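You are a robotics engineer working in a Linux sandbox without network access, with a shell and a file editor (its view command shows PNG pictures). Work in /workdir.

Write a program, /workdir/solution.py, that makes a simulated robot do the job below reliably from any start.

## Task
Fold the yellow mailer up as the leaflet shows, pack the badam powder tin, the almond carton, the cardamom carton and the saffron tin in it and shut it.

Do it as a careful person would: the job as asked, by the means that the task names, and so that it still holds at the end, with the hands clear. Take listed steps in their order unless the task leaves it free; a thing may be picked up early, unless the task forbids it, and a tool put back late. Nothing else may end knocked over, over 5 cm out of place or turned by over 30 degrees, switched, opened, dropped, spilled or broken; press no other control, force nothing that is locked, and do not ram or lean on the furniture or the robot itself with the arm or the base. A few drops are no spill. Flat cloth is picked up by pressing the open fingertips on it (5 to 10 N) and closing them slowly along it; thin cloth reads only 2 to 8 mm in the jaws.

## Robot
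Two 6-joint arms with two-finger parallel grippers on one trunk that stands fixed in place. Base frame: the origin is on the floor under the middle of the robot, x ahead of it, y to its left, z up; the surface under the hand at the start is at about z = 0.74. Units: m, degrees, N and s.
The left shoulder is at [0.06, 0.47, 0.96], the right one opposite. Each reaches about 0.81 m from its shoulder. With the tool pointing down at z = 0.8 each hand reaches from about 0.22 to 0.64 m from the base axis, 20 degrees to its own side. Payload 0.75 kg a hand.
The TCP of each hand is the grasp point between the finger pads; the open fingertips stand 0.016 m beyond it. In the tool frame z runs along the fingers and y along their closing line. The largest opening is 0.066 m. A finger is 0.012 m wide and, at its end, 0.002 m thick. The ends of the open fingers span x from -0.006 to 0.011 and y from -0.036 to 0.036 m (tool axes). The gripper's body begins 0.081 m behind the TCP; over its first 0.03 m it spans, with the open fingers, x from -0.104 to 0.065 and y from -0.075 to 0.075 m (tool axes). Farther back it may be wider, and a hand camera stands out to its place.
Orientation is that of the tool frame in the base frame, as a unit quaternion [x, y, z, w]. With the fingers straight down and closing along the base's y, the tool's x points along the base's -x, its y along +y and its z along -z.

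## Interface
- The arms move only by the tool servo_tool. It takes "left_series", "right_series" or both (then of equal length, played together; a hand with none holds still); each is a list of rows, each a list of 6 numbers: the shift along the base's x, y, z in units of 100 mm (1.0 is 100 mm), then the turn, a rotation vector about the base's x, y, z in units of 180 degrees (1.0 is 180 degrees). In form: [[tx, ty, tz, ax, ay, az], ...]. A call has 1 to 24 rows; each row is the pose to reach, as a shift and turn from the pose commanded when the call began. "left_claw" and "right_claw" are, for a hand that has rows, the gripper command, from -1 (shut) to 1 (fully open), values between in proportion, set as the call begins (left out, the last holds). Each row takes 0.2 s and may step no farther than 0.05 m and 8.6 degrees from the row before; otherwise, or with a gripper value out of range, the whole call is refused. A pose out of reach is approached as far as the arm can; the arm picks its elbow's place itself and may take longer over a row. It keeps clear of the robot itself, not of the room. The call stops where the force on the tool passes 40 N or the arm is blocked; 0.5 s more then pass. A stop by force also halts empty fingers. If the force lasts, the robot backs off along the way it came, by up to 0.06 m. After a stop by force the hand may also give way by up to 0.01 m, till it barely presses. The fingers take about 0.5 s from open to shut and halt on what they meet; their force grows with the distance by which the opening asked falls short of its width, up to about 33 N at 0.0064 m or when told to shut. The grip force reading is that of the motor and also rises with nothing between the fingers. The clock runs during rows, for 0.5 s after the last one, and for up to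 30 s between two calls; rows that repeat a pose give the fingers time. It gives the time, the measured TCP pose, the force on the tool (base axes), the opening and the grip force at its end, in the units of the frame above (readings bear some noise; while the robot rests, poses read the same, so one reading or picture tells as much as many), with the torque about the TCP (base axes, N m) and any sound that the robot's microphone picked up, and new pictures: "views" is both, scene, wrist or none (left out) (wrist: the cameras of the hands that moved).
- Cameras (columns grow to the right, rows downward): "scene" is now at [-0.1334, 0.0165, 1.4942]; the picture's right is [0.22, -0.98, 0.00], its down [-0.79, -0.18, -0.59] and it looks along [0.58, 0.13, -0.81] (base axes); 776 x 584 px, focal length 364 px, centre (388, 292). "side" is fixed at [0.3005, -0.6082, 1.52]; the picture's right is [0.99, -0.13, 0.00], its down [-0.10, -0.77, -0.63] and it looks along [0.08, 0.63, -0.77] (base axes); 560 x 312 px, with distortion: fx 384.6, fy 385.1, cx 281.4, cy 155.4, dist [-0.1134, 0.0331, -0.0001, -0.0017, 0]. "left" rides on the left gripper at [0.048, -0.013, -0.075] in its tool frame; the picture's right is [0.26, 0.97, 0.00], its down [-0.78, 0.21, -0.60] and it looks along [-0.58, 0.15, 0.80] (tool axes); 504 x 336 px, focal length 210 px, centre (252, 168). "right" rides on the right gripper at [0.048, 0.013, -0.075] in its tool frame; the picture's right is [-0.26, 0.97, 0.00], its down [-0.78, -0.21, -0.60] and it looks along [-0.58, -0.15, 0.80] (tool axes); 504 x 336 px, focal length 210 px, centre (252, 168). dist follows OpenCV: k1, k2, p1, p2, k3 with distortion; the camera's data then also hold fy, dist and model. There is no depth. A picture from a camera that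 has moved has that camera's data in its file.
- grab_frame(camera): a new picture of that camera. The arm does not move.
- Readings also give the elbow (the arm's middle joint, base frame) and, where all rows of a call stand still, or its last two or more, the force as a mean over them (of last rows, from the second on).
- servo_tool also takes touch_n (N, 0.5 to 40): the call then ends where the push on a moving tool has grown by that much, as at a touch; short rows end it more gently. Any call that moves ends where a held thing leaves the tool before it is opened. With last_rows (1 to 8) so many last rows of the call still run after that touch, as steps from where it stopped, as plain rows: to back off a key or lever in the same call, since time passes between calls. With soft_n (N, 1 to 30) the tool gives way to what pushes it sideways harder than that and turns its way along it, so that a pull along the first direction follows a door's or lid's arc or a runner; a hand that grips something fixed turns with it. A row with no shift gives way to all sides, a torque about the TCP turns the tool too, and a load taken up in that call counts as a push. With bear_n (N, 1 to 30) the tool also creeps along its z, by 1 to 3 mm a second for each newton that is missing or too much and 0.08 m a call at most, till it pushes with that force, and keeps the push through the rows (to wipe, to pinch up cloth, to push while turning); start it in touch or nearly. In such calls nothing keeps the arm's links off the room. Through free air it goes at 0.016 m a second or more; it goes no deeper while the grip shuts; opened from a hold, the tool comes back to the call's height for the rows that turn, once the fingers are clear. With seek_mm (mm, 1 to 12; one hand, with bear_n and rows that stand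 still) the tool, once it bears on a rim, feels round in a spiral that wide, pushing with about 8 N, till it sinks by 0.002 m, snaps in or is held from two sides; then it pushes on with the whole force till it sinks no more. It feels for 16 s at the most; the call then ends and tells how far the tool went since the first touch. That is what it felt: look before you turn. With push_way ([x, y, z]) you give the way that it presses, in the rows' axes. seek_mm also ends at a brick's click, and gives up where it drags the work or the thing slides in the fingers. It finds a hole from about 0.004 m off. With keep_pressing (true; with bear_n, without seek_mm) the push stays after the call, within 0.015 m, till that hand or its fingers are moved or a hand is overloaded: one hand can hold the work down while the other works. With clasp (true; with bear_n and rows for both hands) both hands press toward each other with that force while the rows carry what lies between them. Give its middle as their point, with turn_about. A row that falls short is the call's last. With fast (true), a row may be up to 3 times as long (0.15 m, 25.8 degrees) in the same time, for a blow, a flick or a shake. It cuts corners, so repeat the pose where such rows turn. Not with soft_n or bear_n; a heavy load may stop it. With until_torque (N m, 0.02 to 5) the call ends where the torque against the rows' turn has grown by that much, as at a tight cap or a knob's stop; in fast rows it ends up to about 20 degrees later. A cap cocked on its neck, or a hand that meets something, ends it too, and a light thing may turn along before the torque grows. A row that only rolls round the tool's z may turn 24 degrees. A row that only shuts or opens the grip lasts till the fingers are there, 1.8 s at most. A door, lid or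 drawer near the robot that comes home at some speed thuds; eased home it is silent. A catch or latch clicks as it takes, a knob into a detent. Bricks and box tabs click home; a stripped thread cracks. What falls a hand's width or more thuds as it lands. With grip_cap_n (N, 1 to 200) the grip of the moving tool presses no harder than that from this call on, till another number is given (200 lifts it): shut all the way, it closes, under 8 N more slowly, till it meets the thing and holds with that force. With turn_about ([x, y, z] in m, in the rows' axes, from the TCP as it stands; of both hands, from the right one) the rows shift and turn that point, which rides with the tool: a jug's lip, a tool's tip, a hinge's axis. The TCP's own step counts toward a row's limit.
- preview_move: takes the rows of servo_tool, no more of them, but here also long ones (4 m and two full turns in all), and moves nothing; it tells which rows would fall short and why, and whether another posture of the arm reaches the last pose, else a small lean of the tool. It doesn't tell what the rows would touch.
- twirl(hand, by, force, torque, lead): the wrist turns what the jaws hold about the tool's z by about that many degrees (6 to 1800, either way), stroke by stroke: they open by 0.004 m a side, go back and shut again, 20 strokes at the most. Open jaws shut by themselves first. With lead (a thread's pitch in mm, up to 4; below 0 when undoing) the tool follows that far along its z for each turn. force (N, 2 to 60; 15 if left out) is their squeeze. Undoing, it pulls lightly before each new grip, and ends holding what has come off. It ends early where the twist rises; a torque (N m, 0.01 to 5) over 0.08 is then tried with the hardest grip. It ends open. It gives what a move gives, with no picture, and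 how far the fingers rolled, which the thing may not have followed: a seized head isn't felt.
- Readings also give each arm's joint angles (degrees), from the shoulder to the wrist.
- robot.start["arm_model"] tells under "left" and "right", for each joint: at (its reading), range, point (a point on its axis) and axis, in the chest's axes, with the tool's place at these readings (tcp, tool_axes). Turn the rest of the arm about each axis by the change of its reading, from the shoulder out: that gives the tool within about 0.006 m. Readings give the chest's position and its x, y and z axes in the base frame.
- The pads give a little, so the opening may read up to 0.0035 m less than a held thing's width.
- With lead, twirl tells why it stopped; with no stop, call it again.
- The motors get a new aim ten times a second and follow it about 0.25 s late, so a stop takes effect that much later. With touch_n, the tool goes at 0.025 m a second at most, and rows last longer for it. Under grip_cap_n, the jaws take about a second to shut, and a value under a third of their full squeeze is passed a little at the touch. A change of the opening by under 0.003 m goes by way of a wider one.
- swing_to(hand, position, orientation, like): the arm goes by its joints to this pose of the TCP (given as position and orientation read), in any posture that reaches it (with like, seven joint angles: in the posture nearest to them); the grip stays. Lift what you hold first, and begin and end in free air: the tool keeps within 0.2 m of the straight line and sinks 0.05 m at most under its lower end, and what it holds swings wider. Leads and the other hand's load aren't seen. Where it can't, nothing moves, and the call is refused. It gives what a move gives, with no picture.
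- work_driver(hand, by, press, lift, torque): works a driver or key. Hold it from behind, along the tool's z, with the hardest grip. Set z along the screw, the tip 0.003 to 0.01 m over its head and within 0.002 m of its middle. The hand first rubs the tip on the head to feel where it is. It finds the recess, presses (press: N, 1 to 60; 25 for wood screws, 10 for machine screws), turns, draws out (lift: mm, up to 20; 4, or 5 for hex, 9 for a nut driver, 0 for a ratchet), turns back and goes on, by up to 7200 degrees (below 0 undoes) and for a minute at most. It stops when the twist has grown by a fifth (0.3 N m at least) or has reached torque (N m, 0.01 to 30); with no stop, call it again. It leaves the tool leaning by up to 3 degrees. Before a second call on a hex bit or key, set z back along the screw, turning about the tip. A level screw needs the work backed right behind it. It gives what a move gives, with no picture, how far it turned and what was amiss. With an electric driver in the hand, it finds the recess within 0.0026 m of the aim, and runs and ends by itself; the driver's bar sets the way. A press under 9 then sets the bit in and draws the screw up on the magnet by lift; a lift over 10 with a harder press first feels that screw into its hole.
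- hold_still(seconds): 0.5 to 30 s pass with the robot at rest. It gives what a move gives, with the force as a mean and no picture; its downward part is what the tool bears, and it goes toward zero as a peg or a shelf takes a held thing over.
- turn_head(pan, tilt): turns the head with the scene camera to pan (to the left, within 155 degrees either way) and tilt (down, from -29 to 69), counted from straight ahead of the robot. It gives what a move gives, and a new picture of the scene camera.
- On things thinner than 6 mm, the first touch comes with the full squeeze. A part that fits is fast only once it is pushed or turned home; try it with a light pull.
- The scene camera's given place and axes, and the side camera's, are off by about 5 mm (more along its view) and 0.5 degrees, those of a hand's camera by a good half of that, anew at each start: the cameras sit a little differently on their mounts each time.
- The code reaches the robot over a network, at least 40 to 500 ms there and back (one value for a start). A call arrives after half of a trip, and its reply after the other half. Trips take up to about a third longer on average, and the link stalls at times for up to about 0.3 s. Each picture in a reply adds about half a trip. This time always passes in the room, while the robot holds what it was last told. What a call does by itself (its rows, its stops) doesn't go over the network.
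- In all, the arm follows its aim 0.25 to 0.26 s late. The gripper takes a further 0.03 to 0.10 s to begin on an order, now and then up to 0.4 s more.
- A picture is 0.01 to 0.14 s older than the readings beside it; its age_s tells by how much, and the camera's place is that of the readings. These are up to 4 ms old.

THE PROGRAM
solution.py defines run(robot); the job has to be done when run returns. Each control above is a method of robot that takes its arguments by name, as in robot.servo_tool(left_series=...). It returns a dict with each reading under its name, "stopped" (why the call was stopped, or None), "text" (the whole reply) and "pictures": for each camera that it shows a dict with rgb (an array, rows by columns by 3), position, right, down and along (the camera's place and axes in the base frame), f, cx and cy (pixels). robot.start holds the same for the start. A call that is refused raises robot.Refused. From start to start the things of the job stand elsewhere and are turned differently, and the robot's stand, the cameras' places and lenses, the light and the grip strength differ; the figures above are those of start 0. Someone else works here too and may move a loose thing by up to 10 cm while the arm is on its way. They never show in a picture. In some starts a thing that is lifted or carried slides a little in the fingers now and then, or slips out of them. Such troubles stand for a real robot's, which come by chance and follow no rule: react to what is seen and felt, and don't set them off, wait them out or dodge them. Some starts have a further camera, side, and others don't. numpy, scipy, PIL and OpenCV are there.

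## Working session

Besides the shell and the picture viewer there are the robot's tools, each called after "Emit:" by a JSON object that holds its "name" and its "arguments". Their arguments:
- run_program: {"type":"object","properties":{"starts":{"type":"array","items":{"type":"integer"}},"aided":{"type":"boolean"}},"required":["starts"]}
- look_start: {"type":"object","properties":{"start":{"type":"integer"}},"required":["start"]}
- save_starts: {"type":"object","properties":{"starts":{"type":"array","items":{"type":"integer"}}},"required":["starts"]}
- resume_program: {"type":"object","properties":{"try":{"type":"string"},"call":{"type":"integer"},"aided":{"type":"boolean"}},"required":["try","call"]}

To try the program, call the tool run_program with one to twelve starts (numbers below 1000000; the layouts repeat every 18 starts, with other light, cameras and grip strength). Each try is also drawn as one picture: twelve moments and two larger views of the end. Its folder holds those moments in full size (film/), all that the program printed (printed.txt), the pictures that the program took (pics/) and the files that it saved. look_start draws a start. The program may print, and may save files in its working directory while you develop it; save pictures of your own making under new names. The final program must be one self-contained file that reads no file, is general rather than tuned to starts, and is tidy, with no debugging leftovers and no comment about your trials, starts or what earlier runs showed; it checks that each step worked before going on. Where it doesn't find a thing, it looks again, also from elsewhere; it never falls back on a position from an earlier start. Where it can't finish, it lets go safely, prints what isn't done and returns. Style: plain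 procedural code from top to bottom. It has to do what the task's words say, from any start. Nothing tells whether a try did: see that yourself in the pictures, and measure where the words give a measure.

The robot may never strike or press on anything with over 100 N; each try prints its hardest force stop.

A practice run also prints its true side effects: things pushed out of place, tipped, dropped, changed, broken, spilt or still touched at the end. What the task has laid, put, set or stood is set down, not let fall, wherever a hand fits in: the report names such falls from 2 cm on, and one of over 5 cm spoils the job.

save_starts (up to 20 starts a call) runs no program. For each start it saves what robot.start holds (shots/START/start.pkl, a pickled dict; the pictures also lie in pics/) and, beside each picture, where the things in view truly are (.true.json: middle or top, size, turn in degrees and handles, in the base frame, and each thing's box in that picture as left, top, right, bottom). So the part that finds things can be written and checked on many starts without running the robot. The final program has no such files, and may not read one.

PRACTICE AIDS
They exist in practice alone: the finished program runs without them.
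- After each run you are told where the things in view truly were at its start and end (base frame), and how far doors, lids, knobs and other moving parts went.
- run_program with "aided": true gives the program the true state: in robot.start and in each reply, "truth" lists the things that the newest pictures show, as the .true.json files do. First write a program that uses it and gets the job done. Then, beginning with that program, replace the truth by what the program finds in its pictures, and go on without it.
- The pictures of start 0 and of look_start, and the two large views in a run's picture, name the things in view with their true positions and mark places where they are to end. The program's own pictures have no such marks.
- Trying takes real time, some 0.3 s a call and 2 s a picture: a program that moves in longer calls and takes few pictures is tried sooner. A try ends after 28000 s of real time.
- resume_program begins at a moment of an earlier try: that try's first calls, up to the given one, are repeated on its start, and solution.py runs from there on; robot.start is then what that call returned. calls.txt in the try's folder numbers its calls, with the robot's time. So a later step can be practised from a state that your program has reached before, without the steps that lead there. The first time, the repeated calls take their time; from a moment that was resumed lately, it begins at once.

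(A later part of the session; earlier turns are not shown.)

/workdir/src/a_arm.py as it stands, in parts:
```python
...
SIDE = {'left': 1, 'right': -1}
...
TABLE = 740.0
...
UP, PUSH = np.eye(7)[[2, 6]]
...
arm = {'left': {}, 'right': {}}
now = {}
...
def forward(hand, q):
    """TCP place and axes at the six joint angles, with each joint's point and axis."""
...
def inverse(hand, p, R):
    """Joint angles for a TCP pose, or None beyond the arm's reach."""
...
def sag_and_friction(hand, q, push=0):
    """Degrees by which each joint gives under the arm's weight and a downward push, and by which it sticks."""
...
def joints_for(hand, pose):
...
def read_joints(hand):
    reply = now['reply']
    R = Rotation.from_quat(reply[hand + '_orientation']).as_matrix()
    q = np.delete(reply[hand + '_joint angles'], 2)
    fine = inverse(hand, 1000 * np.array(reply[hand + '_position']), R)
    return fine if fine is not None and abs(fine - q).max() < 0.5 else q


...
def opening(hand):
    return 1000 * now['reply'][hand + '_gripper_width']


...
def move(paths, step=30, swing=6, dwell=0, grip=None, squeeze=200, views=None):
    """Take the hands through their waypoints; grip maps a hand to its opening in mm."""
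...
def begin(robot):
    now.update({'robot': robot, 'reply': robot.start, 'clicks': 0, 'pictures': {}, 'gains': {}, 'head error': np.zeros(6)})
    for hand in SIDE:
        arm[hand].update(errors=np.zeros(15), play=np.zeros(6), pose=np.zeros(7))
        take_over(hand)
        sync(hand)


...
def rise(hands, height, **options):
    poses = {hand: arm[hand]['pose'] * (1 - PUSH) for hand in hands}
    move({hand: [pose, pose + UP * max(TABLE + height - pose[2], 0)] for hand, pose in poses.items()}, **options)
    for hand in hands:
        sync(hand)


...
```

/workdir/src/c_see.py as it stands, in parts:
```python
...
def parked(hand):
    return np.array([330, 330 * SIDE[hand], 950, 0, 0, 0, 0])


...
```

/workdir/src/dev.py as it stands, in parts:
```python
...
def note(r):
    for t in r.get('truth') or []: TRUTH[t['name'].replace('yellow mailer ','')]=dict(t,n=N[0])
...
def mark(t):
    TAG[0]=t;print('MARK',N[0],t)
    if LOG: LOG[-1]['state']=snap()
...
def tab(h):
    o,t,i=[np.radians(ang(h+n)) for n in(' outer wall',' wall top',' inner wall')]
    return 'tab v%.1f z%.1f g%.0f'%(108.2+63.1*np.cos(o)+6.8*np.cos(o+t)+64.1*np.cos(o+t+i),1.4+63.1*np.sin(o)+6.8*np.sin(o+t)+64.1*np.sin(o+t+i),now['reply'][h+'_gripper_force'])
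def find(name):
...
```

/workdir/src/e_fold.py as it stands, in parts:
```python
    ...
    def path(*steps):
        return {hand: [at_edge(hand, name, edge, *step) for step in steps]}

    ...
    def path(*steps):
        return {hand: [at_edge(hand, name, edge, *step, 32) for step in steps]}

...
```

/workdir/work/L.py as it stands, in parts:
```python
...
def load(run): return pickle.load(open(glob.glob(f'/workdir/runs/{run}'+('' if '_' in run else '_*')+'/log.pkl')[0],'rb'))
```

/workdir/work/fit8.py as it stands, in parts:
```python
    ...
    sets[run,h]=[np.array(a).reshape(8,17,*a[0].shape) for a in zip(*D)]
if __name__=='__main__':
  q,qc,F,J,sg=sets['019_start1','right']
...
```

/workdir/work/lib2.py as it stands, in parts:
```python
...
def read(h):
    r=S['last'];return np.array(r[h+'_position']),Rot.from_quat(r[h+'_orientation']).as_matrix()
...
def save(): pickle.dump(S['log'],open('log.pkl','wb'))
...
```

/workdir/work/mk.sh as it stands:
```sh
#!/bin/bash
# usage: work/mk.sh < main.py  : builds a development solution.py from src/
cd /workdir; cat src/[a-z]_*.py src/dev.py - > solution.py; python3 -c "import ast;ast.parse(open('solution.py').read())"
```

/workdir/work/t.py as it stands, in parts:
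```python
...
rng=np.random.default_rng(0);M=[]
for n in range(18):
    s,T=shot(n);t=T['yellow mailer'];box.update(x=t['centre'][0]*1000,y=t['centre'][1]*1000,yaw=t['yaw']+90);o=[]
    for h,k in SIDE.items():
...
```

```bash
cd /workdir; cat work/L.py; cat > work/sag.py <<'E'
import sys;sys.path.insert(0,'work')
exec(open('work/L.py').read())
import pickle
D={}
for run in ['069_start0','069_start5','069_start8','069_start10']:
    L=pickle.load(open(f'runs/{run}/log.pkl','rb'))
    for h in SIDE:
        rows=[];last=None
        for l in L:
            if 'after' not in l or 'left_position' not in l['r']: continue
            a=l['after']['arm'][h];now['reply']=l['r']
            if not a['synced']: continue
            qc=inverse(h,*a['sent'])
            if last is not None and abs(qc-last).max()<1e-6: continue
            last=qc;q=read_joints(h)
            rows.append(dict(n=l['n'],tag=l['tag'],qc=qc,q=q,qi=a['q'],play=a['play'],pose=a['pose'],F=l['r'][h+'_wrist_force']))
        D[run,h]=rows
pickle.dump(D,open('work/sag.pkl','wb'))
np.set_printoptions(precision=2,suppress=True,linewidth=200)
for k,rows in D.items():
    free=[r for r in rows if r['pose'][2]>TABLE+55 and r['pose'][6]==0]
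    e=np.array([r['q']-r['qi'] for r in free]);pl=np.array([r['play'] for r in free])
    print(k,len(free),'mean',e.mean(0),'sd',e.std(0),'xplay',(e*pl).mean(0))
E
python3 work/sag.py
```

```text
import glob,pickle,sys
for _f in sorted(glob.glob('/workdir/src/[a-z]_*.py')): exec(compile(open(_f).read(),_f,'exec'))
np.set_printoptions(precision=2,suppress=True,linewidth=200)
def load(run): return pickle.load(open(glob.glob(f'/workdir/runs/{run}'+('' if '_' in run else '_*')+'/log.pkl')[0],'rb'))
('069_start0', 'left') 87 mean [ 0.02 -0.04 -0.08  0.03 -0.14  0.01] sd [0.18 0.23 0.28 0.26 0.28 0.33] xplay [ 0.02  0.01 -0.04 -0.   -0.02 -0.05]
('069_start0', 'right') 81 mean [-0.   -0.03 -0.12 -0.01 -0.16  0.  ] sd [0.16 0.3  0.32 0.2  0.29 0.35] xplay [ 0.08  0.01 -0.05  0.02 -0.1  -0.03]
('069_start5', 'left') 25 mean [ 0.02  0.01 -0.04 -0.   -0.19 -0.01] sd [0.12 0.32 0.3  0.13 0.32 0.2 ] xplay [-0.01 -0.1  -0.12 -0.01  0.1  -0.03]
('069_start5', 'right') 16 mean [ 0.03 -0.03 -0.09 -0.06 -0.27  0.02] sd [0.08 0.17 0.21 0.15 0.24 0.16] xplay [ 0.02 -0.06  0.03  0.04  0.08  0.01]
('069_start8', 'left') 25 mean [-0.05  0.05 -0.16  0.08 -0.16 -0.13] sd [0.1  0.18 0.22 0.18 0.33 0.26] xplay [-0.01 -0.05 -0.11 -0.03 -0.05 -0.08]
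('069_start8', 'right') 31 mean [ 0.03  0.12 -0.12 -0.01 -0.22  0.  ] sd [0.13 0.27 0.26 0.21 0.31 0.32] xplay [-0.01 -0.16  0.04  0.04 -0.02 -0.03]
('069_start10', 'left') 99 mean [ 0.01 -0.03 -0.08  0.   -0.21 -0.02] sd [0.16 0.23 0.26 0.28 0.26 0.3 ] xplay [ 0.01 -0.04 -0.05  0.   -0.1  -0.01]
('069_start10', 'right') 89 mean [ 0.03  0.04 -0.05 -0.02 -0.22 -0.08] sd [0.14 0.23 0.22 0.24 0.23 0.33] xplay [ 0.04 -0.1   0.09 -0.01 -0.06 -0.11]
```

```bash
cd /workdir; ls runs/069_start0; head -c 1200 runs/069_start0/calls.txt; du -sh runs; df -h . | tail -1
```

```text
calls.txt
film
film.png
log.pkl
out.txt
pics
printed.txt
solution.py
1 0.8 s swing_to
2 1.7 s swing_to
3 2.9 s turn_head
4 5.6 s servo_tool
5 5.8 s grab_frame
6 11.6 s servo_tool
7 15.2 s servo_tool
8 18.0 s servo_tool
9 20.3 s servo_tool
10 24.1 s servo_tool
11 28.2 s servo_tool
12 32.7 s servo_tool
13 35.1 s servo_tool
14 38.2 s servo_tool
15 41.1 s servo_tool
16 45.7 s servo_tool
17 51.7 s servo_tool
18 52.5 s servo_tool
19 52.6 s grab_frame
20 59.6 s servo_tool
21 63.6 s servo_tool
22 65.8 s servo_tool
23 68.1 s servo_tool
24 70.3 s servo_tool
25 71.5 s servo_tool
26 73.0 s servo_tool
27 73.8 s servo_tool
28 75.6 s servo_tool
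29 76.7 s servo_tool
30 78.5 s servo_tool
31 83.9 s servo_tool
32 87.0 s servo_tool
33 87.1 s grab_frame
34 94.0 s servo_tool
35 95.8 s servo_tool
36 97.7 s servo_tool
37 99.8 s servo_tool
38 101.7 s servo_tool
39 102.9 s servo_tool
40 103.7 s servo_tool
41 104.5 s servo_tool
42 106.3 s servo_tool
43 107.3 s servo_tool
44 109.2 s servo_tool
45 114.6 s servo_tool
46 116.2 s servo_tool
47 116.3 s grab_frame
48 123.2 s servo_tool
49 124.2 s servo_tool
50 126.1 s servo_tool
51 128.2 s servo_tool
52 130.8 s servo_tool
53 132.0 s servo_tool
54 133.2 s servo_tool
55 134.1 s servo_tool
56 135.9 s servo_tool
57 136.9 s servo_tool
581000M	runs
/dev/vda        252G  2.5G   79G   4% /
```

```bash
cd /workdir; cat runs/069_start10/out.txt | cut -c1-170 | sed -n '14,200p'
```

```text
62 LOOK q0.98 e[-1.1 -0.3 -0. ] liw -5/-0; y:-11 yaw:-1 
MARK 62 right back ear
68 curled rbe:40 | r off 6 -4 3 F10 w48.9 
71 LOOK q0.98 e[-1.1 -0.2  0.2] liw -5/-0; rbe:15 
MARK 71 back wall
77 pinched rbe:42 | r off 4 0 1 F16 w1.8 
80 swung bw:101 rbe:-8 | r off 3 -1 2 F11 w1.8 
84 LOOK q0.96 e[-0.6 -0.4 -0. ] liw -6/-0; bw:46 rbe:5 
MARK 84 slide 435
92 LOOK q0.96 e[-1.3  0.2  0.1] liw -5/-0; x:427 
MARK 92 left front ear
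98 curled lfe:42 | l off 3 3 4 F8 w49.1 
101 LOOK q0.97 e[-1.4  0.2  0.2] liw -5/-0; bw:41 lfe:16 
MARK 101 front wall
107 pinched lfe:42 | l off 3 -1 0 F7 w1.8 
108 swung fw:37 lfe:44 | l off 1 -1 -1 F13 w1.8 
113 LOOK q0.96 e[-0.8  0.3  0.2] liw -6/-0; fw:17 lfe:22 
MARK 113 front wall
117 under  | l off -3 -3 1 F19 w24.4 
118 90 fw:83 | l off -6 -5 -2 F16 w24.9 
119 over fw:145 lfe:-20 rfe:-19 x:433 y:-13 | l off -7 -11 14 F33 w25.2 
122 front fw:90 lfe:-23 rfe:-24 
123 LOOK q0.90 e[-0.7  0.1  0. ] lfe 2/-23,liw -5/-0,rfe 4/-24;  
MARK 123 slide 366
130 LOOK q0.90 e[-0.6 -0.1  0.2] lfe 2/-23,liw -5/-0,rfe 3/-24; x:371 y:-7 
MARK 130 slide 366
137 LOOK q0.92 e[-0.7 -0.1  0.1] lfe 3/-23,liw -5/-0,rfe 5/-24; x:361 
MARK 137 back wall
143 wing bw:43 y:-9 | r off 3 1 4 F12 w1.8 
144 100 l:4 | r off 4 0 3 F13 w1.8 
145 130 rlw:-6 | r off 5 1 7 F6 w1.8 
146 157 lbe:-5 | r off 4 0 8 F15 w2.2 
151 back lbe:-7 l:0 rbe:-2 rlw:0 
153 LOOK q0.89 e[-0.9  0.3  0.1] lfe 3/-23,liw -4/1,rfe 7/-23;  
MARK 153 slide 435
160 LOOK q0.92 e[-1.2  0.   0.5] lfe 6/-23,liw -5/1,rfe 6/-23; x:426 
MARK 160 right front ear
163 held bw:80 fw:83 yaw:1 
166 front rfe:46 | r off 0 2 1 F13 w0.1 
167 front rfe:140 | r off 3 1 3 F12 w0.1 
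172 LOOK q0.96 e[-0.8  0.1 -0.3] lfe 14/-23,liw -5/1,rfe 79/84; fw:81 rfe:84 
MARK 172 right back ear
175 held  
178 back rbe:41 | r off 4 -1 2 F16 w0.1 
179 back bw:78 rbe:131 | r off 2 1 3 F12 w0.1 
184 LOOK q0.96 e[-0.4 -0.2 -0.1] lfe 14/-23,liw -4/1,rfe 78/84; bw:76 rbe:78 
MARK 184 left front ear
187 held  
190 front lfe:44 | l off 0 -2 1 F14 w0.0 
191 front lfe:139 | l off 3 1 2 F16 w0.0 
196 LOOK q0.98 e[-1.1  0.2  0.2] liw -4/1,rfe 78/84; lfe:83 
MARK 196 left back ear
199 held  
202 back bw:80 lbe:39 | l off 5 0 5 F16 w0.0 
203 back lbe:133 | l off 2 0 3 F15 w0.0 
208 LOOK q0.97 e[-0.9 -0.2 -0.2] lfe 77/83,liw -4/1,rfe 79/84,rwt -4/1; bw:76 lbe:80 
MARK 208 left outer wall
215 curled liw:42 lwt:18 y:-11 yaw:-1 | l off 7 3 5 F12 w48.1 
216 rest liw:15 lwt:3 
218 under liw:19 low:5 lwt:7 | l off 3 -1 1 F9 w47.9 
220 lifted lbe:89 lfe:89 liw:38 low:88 lwt:16 | l off 3 -1 5 F16 w47.8 
224 LOOK q0.97 e[-0.7 -0.3  0.1] lfe 77/83,lwt 13/6,liw 13/18,rfe 79/84,rwt -4/1; lfe:83 liw:18 low:41 lwt:6 
MARK 224 front wall
230 front fw:92 lbe:80 lfe:88 low:39 x:428 | l off -6 -2 1 F22 w0.0 
234 LOOK q0.95 e[-1.2 -0.  -0. ] lfe 75/86,lwt 15/6,liw 10/18,rfe 78/84,rwt -5/1; fw:90 lfe:86 
MARK 234 back wall
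240 back bw:90 lbe:87 llw:3 | l off 3 0 3 F21 w0.0 
244 LOOK q0.95 e[-1.2  0.1 -0.1] lfe 74/86,lwt 18/6,liw 6/18,rfe 77/84,rwt -6/1; bw:85 lbe:80 llw:2 low:38 
MARK 244 left outer wall
249 level bw:81 lbe:92 lfe:90 liw:40 low:90 lwt:46 | l off 4 0 4 F16 w54.0 
251 41 lbe:94 liw:45 lwt:74 | l off 4 -2 7 F19 w41.1 
252 37 bw:83 liw:61 | l off 6 -2 8 F11 w38.1 
253 28 lbe:92 liw:74 lwt:78 | l off 7 -2 7 F10 w28.7 
254 STOP stopped in row 1 (left hand): the held thing left the tool; the commanded pose is now the 
255 20 lbe:89 liw:91 lwt:75 | l off 5 -1 4 F18 w19.9 
256 tab v101.8 z2.8 g33 fw:87 liw:111 lwt:69 y:-13 | l off 5 -1 3 F19 w8.2 
257 tab v95.4 z3.3 g2 liw:106 | l off 3 -1 3 F15 w15.5 
258 tab v101.9 z2.8 g33 liw:110 | l off 3 -1 3 F10 w8.1 
259 tab v101.9 z2.8 g4  | l off 3 0 3 F4 w9.0 
260 tab v101.8 z2.7 g4  | l off 0 0 -1 F12 w9.4 
261 tab v93.9 z3.7 g0 liw:106 lwt:67 | l off -3 4 -7 F9 w30.5 
264 tab v83.6 z68.6 g24 lfe:85 liw:77 low:52 lwt:41 | l off 1 -2 2 F30 w0.0 
269 LOOK q0.89 e[-0.6  0.1 -0. ] lfe 77/84,lwt 50/42,liw 138/64,rfe 78/84,rwt -6/1; lbe:82 liw:64 low:49 
MARK 269 left outer wall
274 level lbe:89 liw:70 low:55 lwt:47 | l off 2 -2 7 F18 w53.8 
276 41 bw:87 lbe:109 lfe:90 liw:65 low:66 lwt:52 | l off 3 -7 24 F32 w41.8 
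277 37 bw:92 lbe:125 lfe:88 liw:56 low:74 lwt:60 | l off 4 -16 38 F38 w37.5 
278 STOP stopped in row 2 (left hand): the force on the tool passed its limit at 43 N (the readings
278 stopped in row 2 (left hand): the force on the tool passed its limit a lbe:98 liw:66 lwt:52 
285 LOOK q0.92 e[-0.7  0.7 -0. ] lfe 80/84,lwt 49/42,liw 56/64,rfe 77/83,rwt -6/1; bw:85 lbe:83 lfe:84 liw:64 low:51 lwt:42 x:426 
MARK 285 left outer wall
290 level fw:86 lbe:91 liw:69 low:58 lwt:48 | l off 3 -2 8 F18 w53.8 
292 41 bw:90 fw:87 lbe:118 lfe:101 liw:62 low:73 lwt:54 | l off 4 -11 24 F26 w41.0 
293 37 bw:86 fw:92 lbe:89 lfe:115 low:82 | l off 4 -21 37 F34 w37.2 
294 28  | l off 5 -24 41 F39 w28.0 
295 20 lfe:110 liw:65 low:81 | l off 6 -23 40 F22 w19.3 
296 tab v56.2 z42.6 g23 lfe:103 liw:79 lwt:45 | l off 7 -21 34 F21 w0.1 
297 tab v57.6 z40.6 g0 lfe:95 liw:89 lwt:37 y:-10 | l off 7 -24 35 F25 w13.3 
298 tab v58.0 z37.5 g25 lfe:89 liw:90 low:82 | l off 6 -19 32 F17 w0.1 
299 tab v58.2 z37.1 g25  | l off 6 -19 32 F16 w0.1 
300 tab v61.7 z30.6 g25 liw:111 low:85 lwt:22 | l off 6 -18 29 F23 w0.1 
301 tab v74.2 z14.1 g0 low:88 lwt:40 x:423 y:-1 | l off 0 -21 22 F14 w27.9 
304 tab v88.1 z69.1 g26 fw:90 lbe:83 lfe:87 liw:82 low:48 lwt:37 x:420 y:1 | l off 2 -4 3 F25 w0.0 
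307 LOOK q0.86 e[-0.6 -0.  -0.1] lfe 80/87,lwt 7/39,liw 98/65,rfe 77/83,rwt -7/0; liw:65 lwt:39 y:3 
ERR left outer wall
```

```bash
cd /workdir; cat > work/tabs.py <<'E'
exec(open('work/L.py').read())
def tabs(run,h,lo,hi):
    L=load(run);T={}
    for l in L:
        for t in l['r'].get('truth') or []: T[t['name'].replace('yellow mailer ','')]=t
        if lo<=l['n']<=hi and h+'_position' in l['r']:
            o,t,i=[T[h+n]['now'] for n in(' outer wall',' wall top',' inner wall')];r=np.radians
            print(run,l['n'],'o%.1f t%.1f i%.1f sum%.1f'%(o,t,i,o+t+i),'v%.1f z%.1f'%(108.2+63.1*np.cos(r(o))+6.8*np.cos(r(o+t))+64.1*np.cos(r(o+t+i)),1.4+63.1*np.sin(r(o))+6.8*np.sin(r(o+t))+64.1*np.sin(r(o+t+i))),'w%.1f g%.0f'%(1000*l['r'][h+'_gripper_width'],l['r'][h+'_gripper_force']),'fw%.0f bw%.0f'%(T['front wall']['now'],T['back wall']['now']),'e%.0f %.0f'%(T[h+' front ear']['now'],T[h+' back ear']['now']),l['r'].get('heard',''))
if __name__=='__main__': tabs(sys.argv[1],sys.argv[2],int(sys.argv[3]),int(sys.argv[4]))
E
python3 work/tabs.py 056 left 196 236; python3 work/tabs.py 060 right 255 275;python3 work/tabs.py 069_start10 left 253 262
```

```text
056 196 o86.9 t67.3 i77.8 sum232.0 v66.0 z16.9 w30.1 g1 fw86 bw86 e89 89 
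056 197 o90.2 t72.7 i76.7 sum239.6 v69.0 z11.2 w30.1 g2 fw86 bw86 e90 90 
056 198 o90.0 t70.0 i110.0 sum270.0 v101.8 z2.7 w8.5 g31 fw86 bw85 e90 90 
056 199 o89.8 t69.4 i109.1 sum268.3 v100.2 z2.8 w40.1 g0 fw86 bw85 e90 90 
056 200 o89.8 t69.4 i109.1 sum268.3 v100.2 z2.8 w40.1 g0 fw86 bw85 e90 90 
056 201 o89.8 t69.4 i109.0 sum268.2 v100.1 z2.8 w0.0 g22 fw86 bw85 e90 90 
056 202 o89.8 t69.4 i109.0 sum268.2 v100.1 z2.8 w0.0 g22 fw86 bw85 e90 90 
056 203 o89.8 t69.5 i108.9 sum268.2 v100.0 z2.8 w0.0 g23 fw86 bw85 e90 90 
056 204 o89.8 t69.7 i108.7 sum268.2 v100.0 z2.8 w0.0 g23 fw86 bw85 e90 90 
056 205 o89.8 t69.5 i108.9 sum268.2 v100.0 z2.8 w0.0 g23 fw86 bw85 e90 90 
056 206 o89.8 t69.5 i108.8 sum268.1 v99.9 z2.8 w29.9 g0 fw86 bw85 e90 90 
056 207 o89.8 t69.5 i108.8 sum268.1 v99.9 z2.8 w29.9 g0 fw86 bw85 e90 90 
056 208 o89.8 t69.5 i108.8 sum268.1 v99.9 z2.8 w30.3 g1 fw86 bw85 e90 90 
056 209 o89.8 t69.5 i108.7 sum268.0 v99.8 z2.8 w31.1 g4 fw86 bw85 e90 90 
056 210 o89.8 t69.5 i108.8 sum268.1 v99.9 z2.8 w30.0 g0 fw86 bw85 e90 90 
056 211 o89.8 t69.5 i108.7 sum268.0 v99.8 z2.8 w30.2 g0 fw86 bw85 e90 90 
056 212 o89.8 t69.5 i108.7 sum268.0 v99.8 z2.8 w30.2 g0 fw86 bw85 e90 90 
056 213 o89.8 t69.5 i108.7 sum268.0 v99.8 z2.8 w30.2 g0 fw86 bw85 e90 90 
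056 214 o90.2 t68.2 i111.8 sum270.2 v101.9 z2.9 w8.0 g32 fw86 bw85 e90 90 
056 215 o90.2 t68.5 i111.5 sum270.2 v101.9 z2.9 w8.6 g14 fw86 bw85 e90 90 
056 216 o90.1 t70.6 i109.4 sum270.1 v101.8 z2.6 w8.8 g7 fw86 bw85 e90 90 
056 217 o90.3 t78.3 i102.0 sum270.6 v101.9 z1.7 w9.1 g5 fw86 bw85 e90 90 
056 218 o89.7 t79.1 i101.2 sum270.0 v101.9 z1.7 w9.2 g4 fw86 bw85 e90 90 
056 219 o89.6 t78.9 i100.3 sum268.8 v100.6 z1.8 w40.5 g0 fw86 bw85 e90 90 
056 220 o89.6 t78.9 i100.3 sum268.8 v100.6 z1.8 w40.5 g0 fw86 bw85 e90 90 
056 221 o89.6 t78.9 i100.3 sum268.8 v100.6 z1.8 w0.0 g22 fw86 bw85 e90 90 
056 222 o89.6 t78.9 i100.3 sum268.8 v100.6 z1.8 w0.0 g23 fw86 bw85 e90 90 
056 223 o89.7 t81.4 i97.9 sum269.0 v100.7 z1.5 w0.0 g23 fw86 bw85 e90 90 click, click
056 224 o89.5 t89.2 i90.2 sum268.9 v100.7 z0.6 w0.0 g23 fw86 bw85 e90 90 
056 225 o89.5 t89.7 i89.6 sum268.8 v100.6 z0.5 w0.0 g23 fw86 bw85 e90 90 
056 226 o89.5 t89.7 i89.6 sum268.8 v100.6 z0.5 w0.0 g22 fw86 bw85 e90 90 
056 227 o89.5 t89.7 i89.6 sum268.8 v100.6 z0.5 w0.0 g23 fw86 bw85 e90 90 
056 228 o89.5 t89.7 i89.6 sum268.8 v100.6 z0.5 w0.0 g22 fw86 bw85 e90 90 
056 229 o89.5 t89.7 i89.6 sum268.8 v100.6 z0.5 w0.0 g22 fw86 bw85 e90 90 
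056 230 o89.5 t89.7 i89.6 sum268.8 v100.6 z0.5 w0.0 g23 fw86 bw85 e90 90 
056 231 o89.5 t89.7 i89.6 sum268.8 v100.6 z0.5 w0.0 g23 fw86 bw85 e90 90 
056 232 o89.5 t89.7 i89.6 sum268.8 v100.6 z0.5 w0.0 g22 fw86 bw85 e90 90 
056 233 o89.5 t89.7 i89.6 sum268.8 v100.6 z0.5 w0.0 g23 fw86 bw85 e90 90 
056 234 o89.5 t89.7 i89.6 sum268.8 v100.6 z0.5 w0.0 g22 fw86 bw85 e90 90 
060 255 o90.0 t69.8 i110.3 sum270.1 v101.9 z2.7 w8.6 g18 fw86 bw85 e90 90 
060 256 o90.0 t69.8 i110.2 sum270.0 v101.8 z2.7 w8.5 g18 fw86 bw85 e90 90 
060 257 o90.0 t69.8 i110.2 sum270.0 v101.8 z2.7 w8.5 g18 fw86 bw85 e90 90 
060 258 o90.0 t69.9 i110.2 sum270.1 v101.9 z2.7 w8.5 g18 fw86 bw85 e90 90 
060 259 o90.0 t69.9 i110.2 sum270.1 v101.9 z2.7 w8.5 g19 fw86 bw85 e90 90 
060 260 o90.0 t69.9 i110.2 sum270.1 v101.9 z2.7 w8.5 g18 fw86 bw85 e90 90 
060 261 o90.0 t69.9 i110.2 sum270.1 v101.9 z2.7 w8.5 g19 fw86 bw85 e90 90 
060 262 o90.0 t69.9 i110.1 sum270.0 v101.8 z2.7 w8.5 g19 fw86 bw85 e90 90 
060 263 o89.9 t69.3 i109.4 sum268.6 v100.4 z2.8 w14.5 g0 fw86 bw85 e90 90 
060 264 o90.0 t70.5 i109.6 sum270.1 v101.9 z2.7 w8.2 g31 fw86 bw85 e90 90 
060 265 o89.9 t70.7 i109.3 sum269.9 v101.8 z2.7 w9.1 g4 fw86 bw85 e90 90 
060 266 o89.7 t77.1 i103.2 sum270.0 v101.9 z2.0 w9.3 g4 fw86 bw86 e90 90 
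060 267 o89.7 t81.7 i98.7 sum270.1 v101.9 z1.4 w9.4 g2 fw86 bw86 e90 90 click, click
060 268 o89.6 t82.3 i98.1 sum270.0 v101.9 z1.4 w9.6 g4 fw86 bw86 e90 90 
060 269 o89.6 t82.0 i97.3 sum268.9 v100.7 z1.4 w29.9 g0 fw85 bw86 e90 90 
060 270 o89.6 t82.0 i97.3 sum268.9 v100.7 z1.4 w29.9 g0 fw85 bw86 e90 90 
060 271 o89.6 t82.0 i97.3 sum268.9 v100.7 z1.4 w29.9 g0 fw85 bw86 e90 90 
060 272 o89.6 t82.0 i97.2 sum268.8 v100.6 z1.4 w29.9 g0 fw85 bw86 e90 90 
060 273 o89.6 t82.0 i97.2 sum268.8 v100.6 z1.4 w29.9 g0 fw85 bw86 e90 90 
060 274 o89.6 t82.0 i97.2 sum268.8 v100.6 z1.4 w29.9 g0 fw85 bw86 e90 90 
060 275 o89.6 t82.0 i97.2 sum268.8 v100.6 z1.4 w65.7 g0 fw85 bw86 e90 90 
069_start10 253 o90.3 t78.3 i74.0 sum242.6 v71.7 z8.9 w28.7 g2 fw89 bw84 e90 92 
069_start10 254 o88.8 t75.4 i89.1 sum253.3 v84.6 z4.9 w20.0 g1 fw89 bw84 e90 89 
069_start10 255 o88.9 t75.2 i91.0 sum255.1 v86.4 z4.4 w19.9 g1 fw89 bw84 e90 89 
069_start10 256 o90.0 t69.4 i110.6 sum270.0 v101.8 z2.8 w8.2 g33 fw87 bw84 e90 90 
069_start10 257 o89.6 t68.6 i105.6 sum263.8 v95.4 z3.3 w15.5 g2 fw87 bw84 e90 90 
069_start10 258 o90.0 t69.6 i110.5 sum270.1 v101.9 z2.8 w8.1 g33 fw87 bw84 e90 90 
069_start10 259 o90.0 t69.6 i110.5 sum270.1 v101.9 z2.8 w9.0 g4 fw87 bw84 e90 90 
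069_start10 260 o89.9 t70.2 i109.8 sum269.9 v101.8 z2.7 w9.4 g4 fw87 bw84 e90 90 
069_start10 261 o89.5 t66.7 i106.1 sum262.3 v93.9 z3.7 w30.5 g0 fw87 bw84 e90 90 
069_start10 262 o51.1 t41.6 i64.0 sum156.7 v88.6 z82.7 w30.3 g0 fw87 bw84 e85 82 
```

```bash
cd /workdir
work/mk.sh <<'E'
def main(robot):
    note(robot.start);begin(robot);rng=np.random.default_rng(1)
    for k in range(16):
        P={}
        for h,s in SIDE.items():
            while True:
                p=np.array([rng.uniform(300,540),s*rng.uniform(130,300),TABLE+rng.uniform(55,90),rng.uniform(-20,25),s*rng.uniform(-45,5),s*rng.choice([-90,0,90]),0])
                if k%2==(s>0): p[1]=s*rng.uniform(-20,100)
                else: p[1]=s*rng.uniform(240,330)
                q=joints_for(h,p)
                if q is not None and q[4]>25 and q[4]<115 and q[2]>35 and max(abs(q[3]),abs(q[5]))<150: break
            P[h]=p
        try:
            move({h:[np.r_[parked(h)[:5],arm[h]['pose'][5],0]-60*UP,np.r_[parked(h)[:5],P[h][5],0]-60*UP,P[h]] for h in SIDE})
            for j in range(6):
                st=[1.5,3,5,8,3,5][j];mark('s%s'%st)
                D={h:np.r_[rng.uniform(-12,12,3),rng.uniform(-3,3,3)*(j>3),0] for h in SIDE}
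                move({h:P[h]+D[h] for h in SIDE},step=st)
            mark('still');move({h:arm[h]['pose'] for h in SIDE},dwell=6);mark('fast')
        except Failed as e: print(e);rise(SIDE,150)
E
```

```text
(no output)
```

Emit:
{"name": "run_program", "arguments": {"starts": [0,10,5], "aided": true}}

```text
start 0: the program ran to its end; ended at 372 s after 149 calls; force stops 0; side effects: none; picture: runs/070_start0/film.png
truly, at the start (base frame, m): yellow mailer middle [0.304, -0.055, 0.741], turned -75.0 degrees; badam powder tin middle [0.492, 0.294, 0.753], turned -32.0 degrees; yellow mailer inside top [0.308, -0.054, 0.743], turned -75.0 degrees; almond carton middle [0.391, 0.218, 0.75], turned -17.0 degrees; cardamom carton middle [0.569, -0.259, 0.749], turned -138.0 degrees; saffron tin middle [0.49, -0.243, 0.748], turned 14.0 degrees; yellow mailer left back ear middle [0.364, 0.1, 0.741], turned to 0.0 degrees (shut 90.0, open 0.0); yellow mailer left lid wing middle [0.463, 0.111, 0.741], turned to 0.0 degrees (shut 90.0, open 0.0); yellow mailer left inner wall middle [0.251, 0.148, 0.741], turned to 0.0 degrees (shut 90.0, open 0.0); yellow mailer left wall top middle [0.26, 0.115, 0.741], turned to 0.0 degrees (shut 90.0, open 0.0); yellow mailer left outer wall middle [0.269, 0.081, 0.741], turned to 0.0 degrees (shut 90.0, open 0.0); yellow mailer back wall middle [0.399, -0.03, 0.741], turned to -0.0 degrees (shut 90.0, open 0.0); yellow mailer front wall middle [0.209, -0.079, 0.741], turned to 0.0 degrees (shut 90.0, open 0.0); yellow mailer lid middle [0.492, -0.006, 0.741], turned to -0.0 degrees (shut 90.0, open 0.0); yellow mailer right front ear middle [0.244, -0.209, 0.741], turned to -0.0 degrees (shut 90.0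, open 0.0); yellow mailer right outer wall middle [0.339, -0.19, 0.741], turned to 0.0 degrees (shut 90.0, open 0.0)
truly, at the end (base frame, m): yellow mailer middle [0.304, -0.055, 0.741], turned -75.0 degrees; badam powder tin middle [0.492, 0.294, 0.753], turned -32.0 degrees; yellow mailer inside top [0.308, -0.054, 0.743], turned -75.0 degrees; almond carton middle [0.391, 0.218, 0.75], turned -17.0 degrees; cardamom carton middle [0.569, -0.259, 0.749], turned -138.0 degrees; saffron tin middle [0.49, -0.243, 0.748], turned 14.0 degrees; yellow mailer right inner wall middle [0.357, -0.257, 0.741], turned to 0.0 degrees (shut 90.0, open 0.0); yellow mailer back wall middle [0.399, -0.03, 0.741], turned to -0.0 degrees (shut 90.0, open 0.0); yellow mailer right wall top middle [0.348, -0.224, 0.741], turned to 0.0 degrees (shut 90.0, open 0.0); yellow mailer lid middle [0.492, -0.006, 0.741], turned to -0.0 degrees (shut 90.0, open 0.0); yellow mailer right outer wall middle [0.339, -0.19, 0.741], turned to 0.0 degrees (shut 90.0, open 0.0); yellow mailer right front ear middle [0.244, -0.209, 0.741], turned to -0.0 degrees (shut 90.0, open 0.0); yellow mailer left back ear middle [0.364, 0.1, 0.741], turned to 0.0 degrees (shut 90.0, open 0.0); yellow mailer left lid wing middle [0.463, 0.111, 0.741], turned to 0.0 degrees (shut 90.0, open 0.0); yellow mailer right back ear middle [0.432, -0.161, 0.741], turned to 0.0 degrees (shut 90.0, open 0.0); yellow mailer right lid wing middle [0.524, -0.122, 0.741], turned to 0.0 degrees (shut 90.0, open 0.0)
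truly, parts that move: yellow mailer left back ear turns from 90 (shut) to 0 (open) degrees: 0 at the start, 0 to 0 on the way, 0 at the end; yellow mailer left lid wing turns from 90 (shut) to 0 (open) degrees: 0 at the start, 0 to 0 on the way, 0 at the end; yellow mailer left inner wall turns from 90 (shut) to 0 (open) degrees: 0 at the start, 0 to 0 on the way, 0 at the end; yellow mailer left wall top turns from 90 (shut) to 0 (open) degrees: 0 at the start, 0 to 0 on the way, 0 at the end; yellow mailer left outer wall turns from 90 (shut) to 0 (open) degrees: 0 at the start, 0 to 0 on the way, 0 at the end; yellow mailer back wall turns from 90 (shut) to 0 (open) degrees: -0 at the start, -0 to -0 on the way, -0 at the end; yellow mailer front wall turns from 90 (shut) to 0 (open) degrees: 0 at the start, 0 to 0 on the way, 0 at the end; yellow mailer lid turns from 90 (shut) to 0 (open) degrees: -0 at the start, -0 to -0 on the way, -0 at the end

start 10: the program ran to its end; ended at 369 s after 149 calls; force stops 0; side effects: none; picture: runs/070_start10/film.png
truly, at the start (base frame, m): yellow mailer middle [0.301, -0.082, 0.741], turned -97.0 degrees; badam powder tin middle [0.623, 0.135, 0.753], turned 163.0 degrees; yellow mailer inside top [0.305, -0.082, 0.743], turned -97.0 degrees; almond carton middle [0.458, 0.22, 0.75], turned -21.0 degrees; cardamom carton middle [0.579, -0.295, 0.749], turned 50.0 degrees; saffron tin middle [0.421, -0.409, 0.748], turned 83.0 degrees; yellow mailer right inner wall middle [0.277, -0.289, 0.741], turned to 0.0 degrees (shut 90.0, open 0.0); yellow mailer right back ear middle [0.382, -0.227, 0.741], turned to 0.0 degrees (shut 90.0, open 0.0); yellow mailer right wall top middle [0.281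, -0.255, 0.741], turned to 0.0 degrees (shut 90.0, open 0.0); yellow mailer right outer wall middle [0.285, -0.221, 0.741], turned to 0.0 degrees (shut 90.0, open 0.0); yellow mailer right lid wing middle [0.482, -0.224, 0.741], turned to 0.0 degrees (shut 90.0, open 0.0); yellow mailer left outer wall middle [0.317, 0.057, 0.741], turned to 0.0 degrees (shut 90.0, open 0.0); yellow mailer left wall top middle [0.321, 0.092, 0.741], turned to 0.0 degrees (shut 90.0, open 0.0); yellow mailer left front ear middle [0.22, 0.063, 0.741], turned to -0.0 degrees (shut 90.0, open 0.0); yellow mailer right front ear middle [0.189, -0.205, 0.741], turned to -0.0 degrees (shut 90.0, open 0.0); yellow mailer left inner wall middle [0.325, 0.126, 0.741], turned to 0.0 degrees (shut 90.0, open 0.0)
truly, at the end (base frame, m): yellow mailer middle [0.301, -0.082, 0.741], turned -97.0 degrees; badam powder tin middle [0.623, 0.135, 0.753], turned 163.0 degrees; yellow mailer inside top [0.305, -0.082, 0.743], turned -97.0 degrees; almond carton middle [0.458, 0.22, 0.75], turned -21.0 degrees; cardamom carton middle [0.579, -0.295, 0.749], turned 50.0 degrees; saffron tin middle [0.421, -0.409, 0.748], turned 83.0 degrees; yellow mailer left back ear middle [0.412, 0.041, 0.741], turned to 0.0 degrees (shut 90.0, open 0.0); yellow mailer right back ear middle [0.382, -0.227, 0.741], turned to 0.0 degrees (shut 90.0, open 0.0); yellow mailer right inner wall middle [0.277, -0.289, 0.741], turned to 0.0 degrees (shut 90.0, open 0.0); yellow mailer right wall top middle [0.281, -0.255, 0.741], turned to 0.0 degrees (shut 90.0, open 0.0); yellow mailer back wall middle [0.398, -0.093, 0.741], turned to -0.0 degrees (shut 90.0, open 0.0); yellow mailer right outer wall middle [0.285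, -0.221, 0.741], turned to 0.0 degrees (shut 90.0, open 0.0); yellow mailer left lid wing middle [0.509, 0.016, 0.741], turned to 0.0 degrees (shut 90.0, open 0.0); yellow mailer lid middle [0.494, -0.104, 0.741], turned to -0.0 degrees (shut 90.0, open 0.0); yellow mailer left outer wall middle [0.317, 0.057, 0.741], turned to 0.0 degrees (shut 90.0, open 0.0); yellow mailer right lid wing middle [0.482, -0.224, 0.741], turned to 0.0 degrees (shut 90.0, open 0.0)
truly, parts that move: yellow mailer right inner wall turns from 90 (shut) to 0 (open) degrees: 0 at the start, 0 to 0 on the way, 0 at the end; yellow mailer right back ear turns from 90 (shut) to 0 (open) degrees: 0 at the start, 0 to 0 on the way, 0 at the end; yellow mailer right wall top turns from 90 (shut) to 0 (open) degrees: 0 at the start, 0 to 0 on the way, 0 at the end; yellow mailer right outer wall turns from 90 (shut) to 0 (open) degrees: 0 at the start, 0 to 0 on the way, 0 at the end; yellow mailer right lid wing turns from 90 (shut) to 0 (open) degrees: 0 at the start, 0 to 0 on the way, 0 at the end; yellow mailer left outer wall turns from 90 (shut) to 0 (open) degrees: 0 at the start, 0 to 0 on the way, 0 at the end; yellow mailer left wall top turns from 90 (shut) to 0 (open) degrees: 0 at the start, 0 to 0 on the way, 0 at the end; yellow mailer left front ear turns from 90 (shut) to 0 (open) degrees: -0 at the start, -0 to -0 on the way, -0 at the end

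start 5: the program ran to its end; ended at 376 s after 149 calls; force stops 0; side effects: none; picture: runs/070_start5/film.png
truly, at the start (base frame, m): yellow mailer middle [0.323, -0.087, 0.741], turned -120.0 degrees; badam powder tin middle [0.318, 0.184, 0.753], turned -34.0 degrees; yellow mailer inside top [0.326, -0.089, 0.743], turned -120.0 degrees; almond carton middle [0.527, 0.165, 0.75], turned 106.0 degrees; cardamom carton middle [0.382, -0.393, 0.749], turned 106.0 degrees; saffron tin middle [0.623, -0.295, 0.748], turned 113.0 degrees; yellow mailer right lid wing middle [0.433, -0.289, 0.741], turned to 0.0 degrees (shut 90.0, open 0.0); yellow mailer right back ear middle [0.34, -0.252, 0.741], turned to 0.0 degrees (shut 90.0, open 0.0); yellow mailer left front ear middle [0.306, 0.078, 0.741], turned to -0.0 degrees (shut 90.0, open 0.0); yellow mailer left outer wall middle [0.392, 0.035, 0.741], turned to 0.0 degrees (shut 90.0, open 0.0); yellow mailer lid middle [0.491, -0.183, 0.741], turned to -0.0 degrees (shut 90.0, open 0.0); yellow mailer left wall top middle [0.409, 0.065, 0.741], turned to 0.0 degrees (shut 90.0, open 0.0); yellow mailer back wall middle [0.408, -0.136, 0.741], turned to -0.0 degrees (shut 90.0, open 0.0); yellow mailer left inner wall middle [0.426, 0.095, 0.741], turned to 0.0 degrees (shut 90.0, open 0.0); yellow mailer tuck flap middle [0.572, -0.229, 0.741], turned to -0.0 degrees (shut 90.0, open 0.0); yellow mailer right outer wall middle [0.253, -0.208, 0.741], turned to 0.0 degrees (shut 90.0, open 0.0)
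truly, at the end (base frame, m): yellow mailer middle [0.323, -0.087, 0.741], turned -120.0 degrees; badam powder tin middle [0.318, 0.184, 0.753], turned -34.0 degrees; yellow mailer inside top [0.326, -0.089, 0.743], turned -120.0 degrees; almond carton middle [0.527, 0.165, 0.75], turned 106.0 degrees; cardamom carton middle [0.382, -0.393, 0.749], turned 106.0 degrees; saffron tin middle [0.623, -0.295, 0.748], turned 113.0 degrees; yellow mailer right back ear middle [0.34, -0.252, 0.741], turned to 0.0 degrees (shut 90.0, open 0.0); yellow mailer left back ear middle [0.474, -0.018, 0.741], turned to 0.0 degrees (shut 90.0, open 0.0); yellow mailer left outer wall middle [0.392, 0.035, 0.741], turned to 0.0 degrees (shut 90.0, open 0.0); yellow mailer left wall top middle [0.409, 0.065, 0.741], turned to 0.0 degrees (shut 90.0, open 0.0); yellow mailer right lid wing middle [0.433, -0.289, 0.741], turned to 0.0 degrees (shut 90.0, open 0.0); yellow mailer left inner wall middle [0.426, 0.095, 0.741], turned to 0.0 degrees (shut 90.0, open 0.0); yellow mailer right outer wall middle [0.253, -0.208, 0.741], turned to 0.0 degrees (shut 90.0, open 0.0); yellow mailer right wall top middle [0.236, -0.239, 0.741], turned to 0.0 degrees (shut 90.0, open 0.0); yellow mailer back wall middle [0.408, -0.136, 0.741], turned to -0.0 degrees (shut 90.0, open 0.0); yellow mailer right inner wall middle [0.219, -0.268, 0.741], turned to 0.0 degrees (shut 90.0, open 0.0)
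truly, parts that move: yellow mailer right lid wing turns from 90 (shut) to 0 (open) degrees: 0 at the start, 0 to 0 on the way, 0 at the end; yellow mailer right back ear turns from 90 (shut) to 0 (open) degrees: 0 at the start, 0 to 0 on the way, 0 at the end; yellow mailer left front ear turns from 90 (shut) to 0 (open) degrees: -0 at the start, -0 to -0 on the way, -0 at the end; yellow mailer left outer wall turns from 90 (shut) to 0 (open) degrees: 0 at the start, 0 to 0 on the way, 0 at the end; yellow mailer lid turns from 90 (shut) to 0 (open) degrees: -0 at the start, -0 to -0 on the way, -0 at the end; yellow mailer left wall top turns from 90 (shut) to 0 (open) degrees: 0 at the start, 0 to 0 on the way, 0 at the end; yellow mailer back wall turns from 90 (shut) to 0 (open) degrees: -0 at the start, -0 to -0 on the way, -0 at the end; yellow mailer left inner wall turns from 90 (shut) to 0 (open) degrees: 0 at the start, 0 to 0 on the way, 0 at the end
```

```bash
cd /workdir; sed -i "s/for run in \[.*\]:/for run in ['070_start0','070_start5','070_start10']:/" work/sag.py; sed -i "s/if last is not None and abs(qc-last).max()<1e-6: continue//" work/sag.py; python3 work/sag.py >/dev/null; cat > work/sag2.py <<'E'
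exec(open('work/L.py').read())
D=pickle.load(open('work/sag.pkl','rb'))
for tag in ['fast','s1.5','s3','s5','s8','still']:
    R=[(k[1],r) for k,rows in D.items() for r in rows if r['tag']==tag]
    e=np.array([r['q']-r['qi'] for h,r in R]);pl=np.array([r['play'] for h,r in R])
    d=np.array([forward(h,r['q'])[0]-forward(h,r['qi'])[0] for h,r in R])
    print(tag,len(R),'mean',e.mean(0),'sd',e.std(0),'xplay',(e*pl).mean(0),'tip',d.mean(0),d.std(0))
from PIL import Image,ImageDraw
im=Image.new('RGB',(1500,800),'white');dr=ImageDraw.Draw(im)
for j in range(6):
    ox,oy=500*(j%3),400*(j//3)
    dr.rectangle([ox,oy,ox+499,oy+399],outline='black');dr.line([ox,oy+200,ox+499,oy+200],fill='grey')
    for y in(-1,1): dr.line([ox,oy+200+130*y,ox+499,oy+200+130*y],fill='#ddd')
    for ki,(k,rows) in enumerate(D.items()):
        for a,r in zip(rows,rows[1:]):
            if r['tag'] in('s1.5','s3','s5'):
                sag=sag_and_friction(k[1],r['q'])[0]
                x=ox+250+np.clip(60*(r['qi'][j]-a['qi'][j]),-245,245);y=oy+200-130*(r['qc'][j]+sag[j]-r['q'][j])
                dr.ellipse([x-2,y-2,x+2,y+2],fill=['red','orange','green','lime','blue','cyan'][ki])
im.save('work/a.png')
E
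python3 work/sag2.py
```

```text
fast 204 mean [-0.01 -0.16  0.03 -0.08 -0.12  0.01] sd [0.13 0.29 0.37 0.24 0.33 0.31] xplay [ 0.02 -0.17 -0.   -0.03 -0.05 -0.09] tip [0.53 0.36 1.11] [1.15 1.03 1.77]
s1.5 96 mean [-0.01 -0.13 -0.25 -0.01 -0.19  0.02] sd [0.1  0.16 0.24 0.26 0.22 0.28] xplay [ 0.01 -0.09  0.05 -0.    0.03  0.02] tip [1.78 0.06 2.37] [0.91 1.73 1.81]
s3 186 mean [ 0.   -0.11 -0.21 -0.03 -0.2   0.01] sd [0.09 0.19 0.3  0.22 0.26 0.26] xplay [-0.01 -0.07 -0.05 -0.02 -0.05 -0.01] tip [1.73 0.24 1.93] [0.87 1.41 1.42]
s5 204 mean [ 0.   -0.15 -0.14 -0.02 -0.27  0.02] sd [0.11 0.21 0.32 0.22 0.27 0.29] xplay [-0.   -0.1  -0.05 -0.03 -0.09 -0.02] tip [1.69 0.12 1.94] [0.96 1.41 1.58]
s8 90 mean [ 0.   -0.08 -0.28 -0.02 -0.19  0.02] sd [0.09 0.19 0.32 0.25 0.25 0.28] xplay [ 0.   -0.05 -0.02  0.   -0.    0.01] tip [ 1.84 -0.01  2.06] [0.95 1.63 1.6 ]
still 90 mean [ 0.01 -0.14 -0.2  -0.02 -0.24  0.01] sd [0.09 0.17 0.28 0.25 0.24 0.3 ] xplay [ 0.02  0.    0.11  0.02 -0.03 -0.02] tip [1.84 0.1  2.13] [0.97 1.4  1.62]
```

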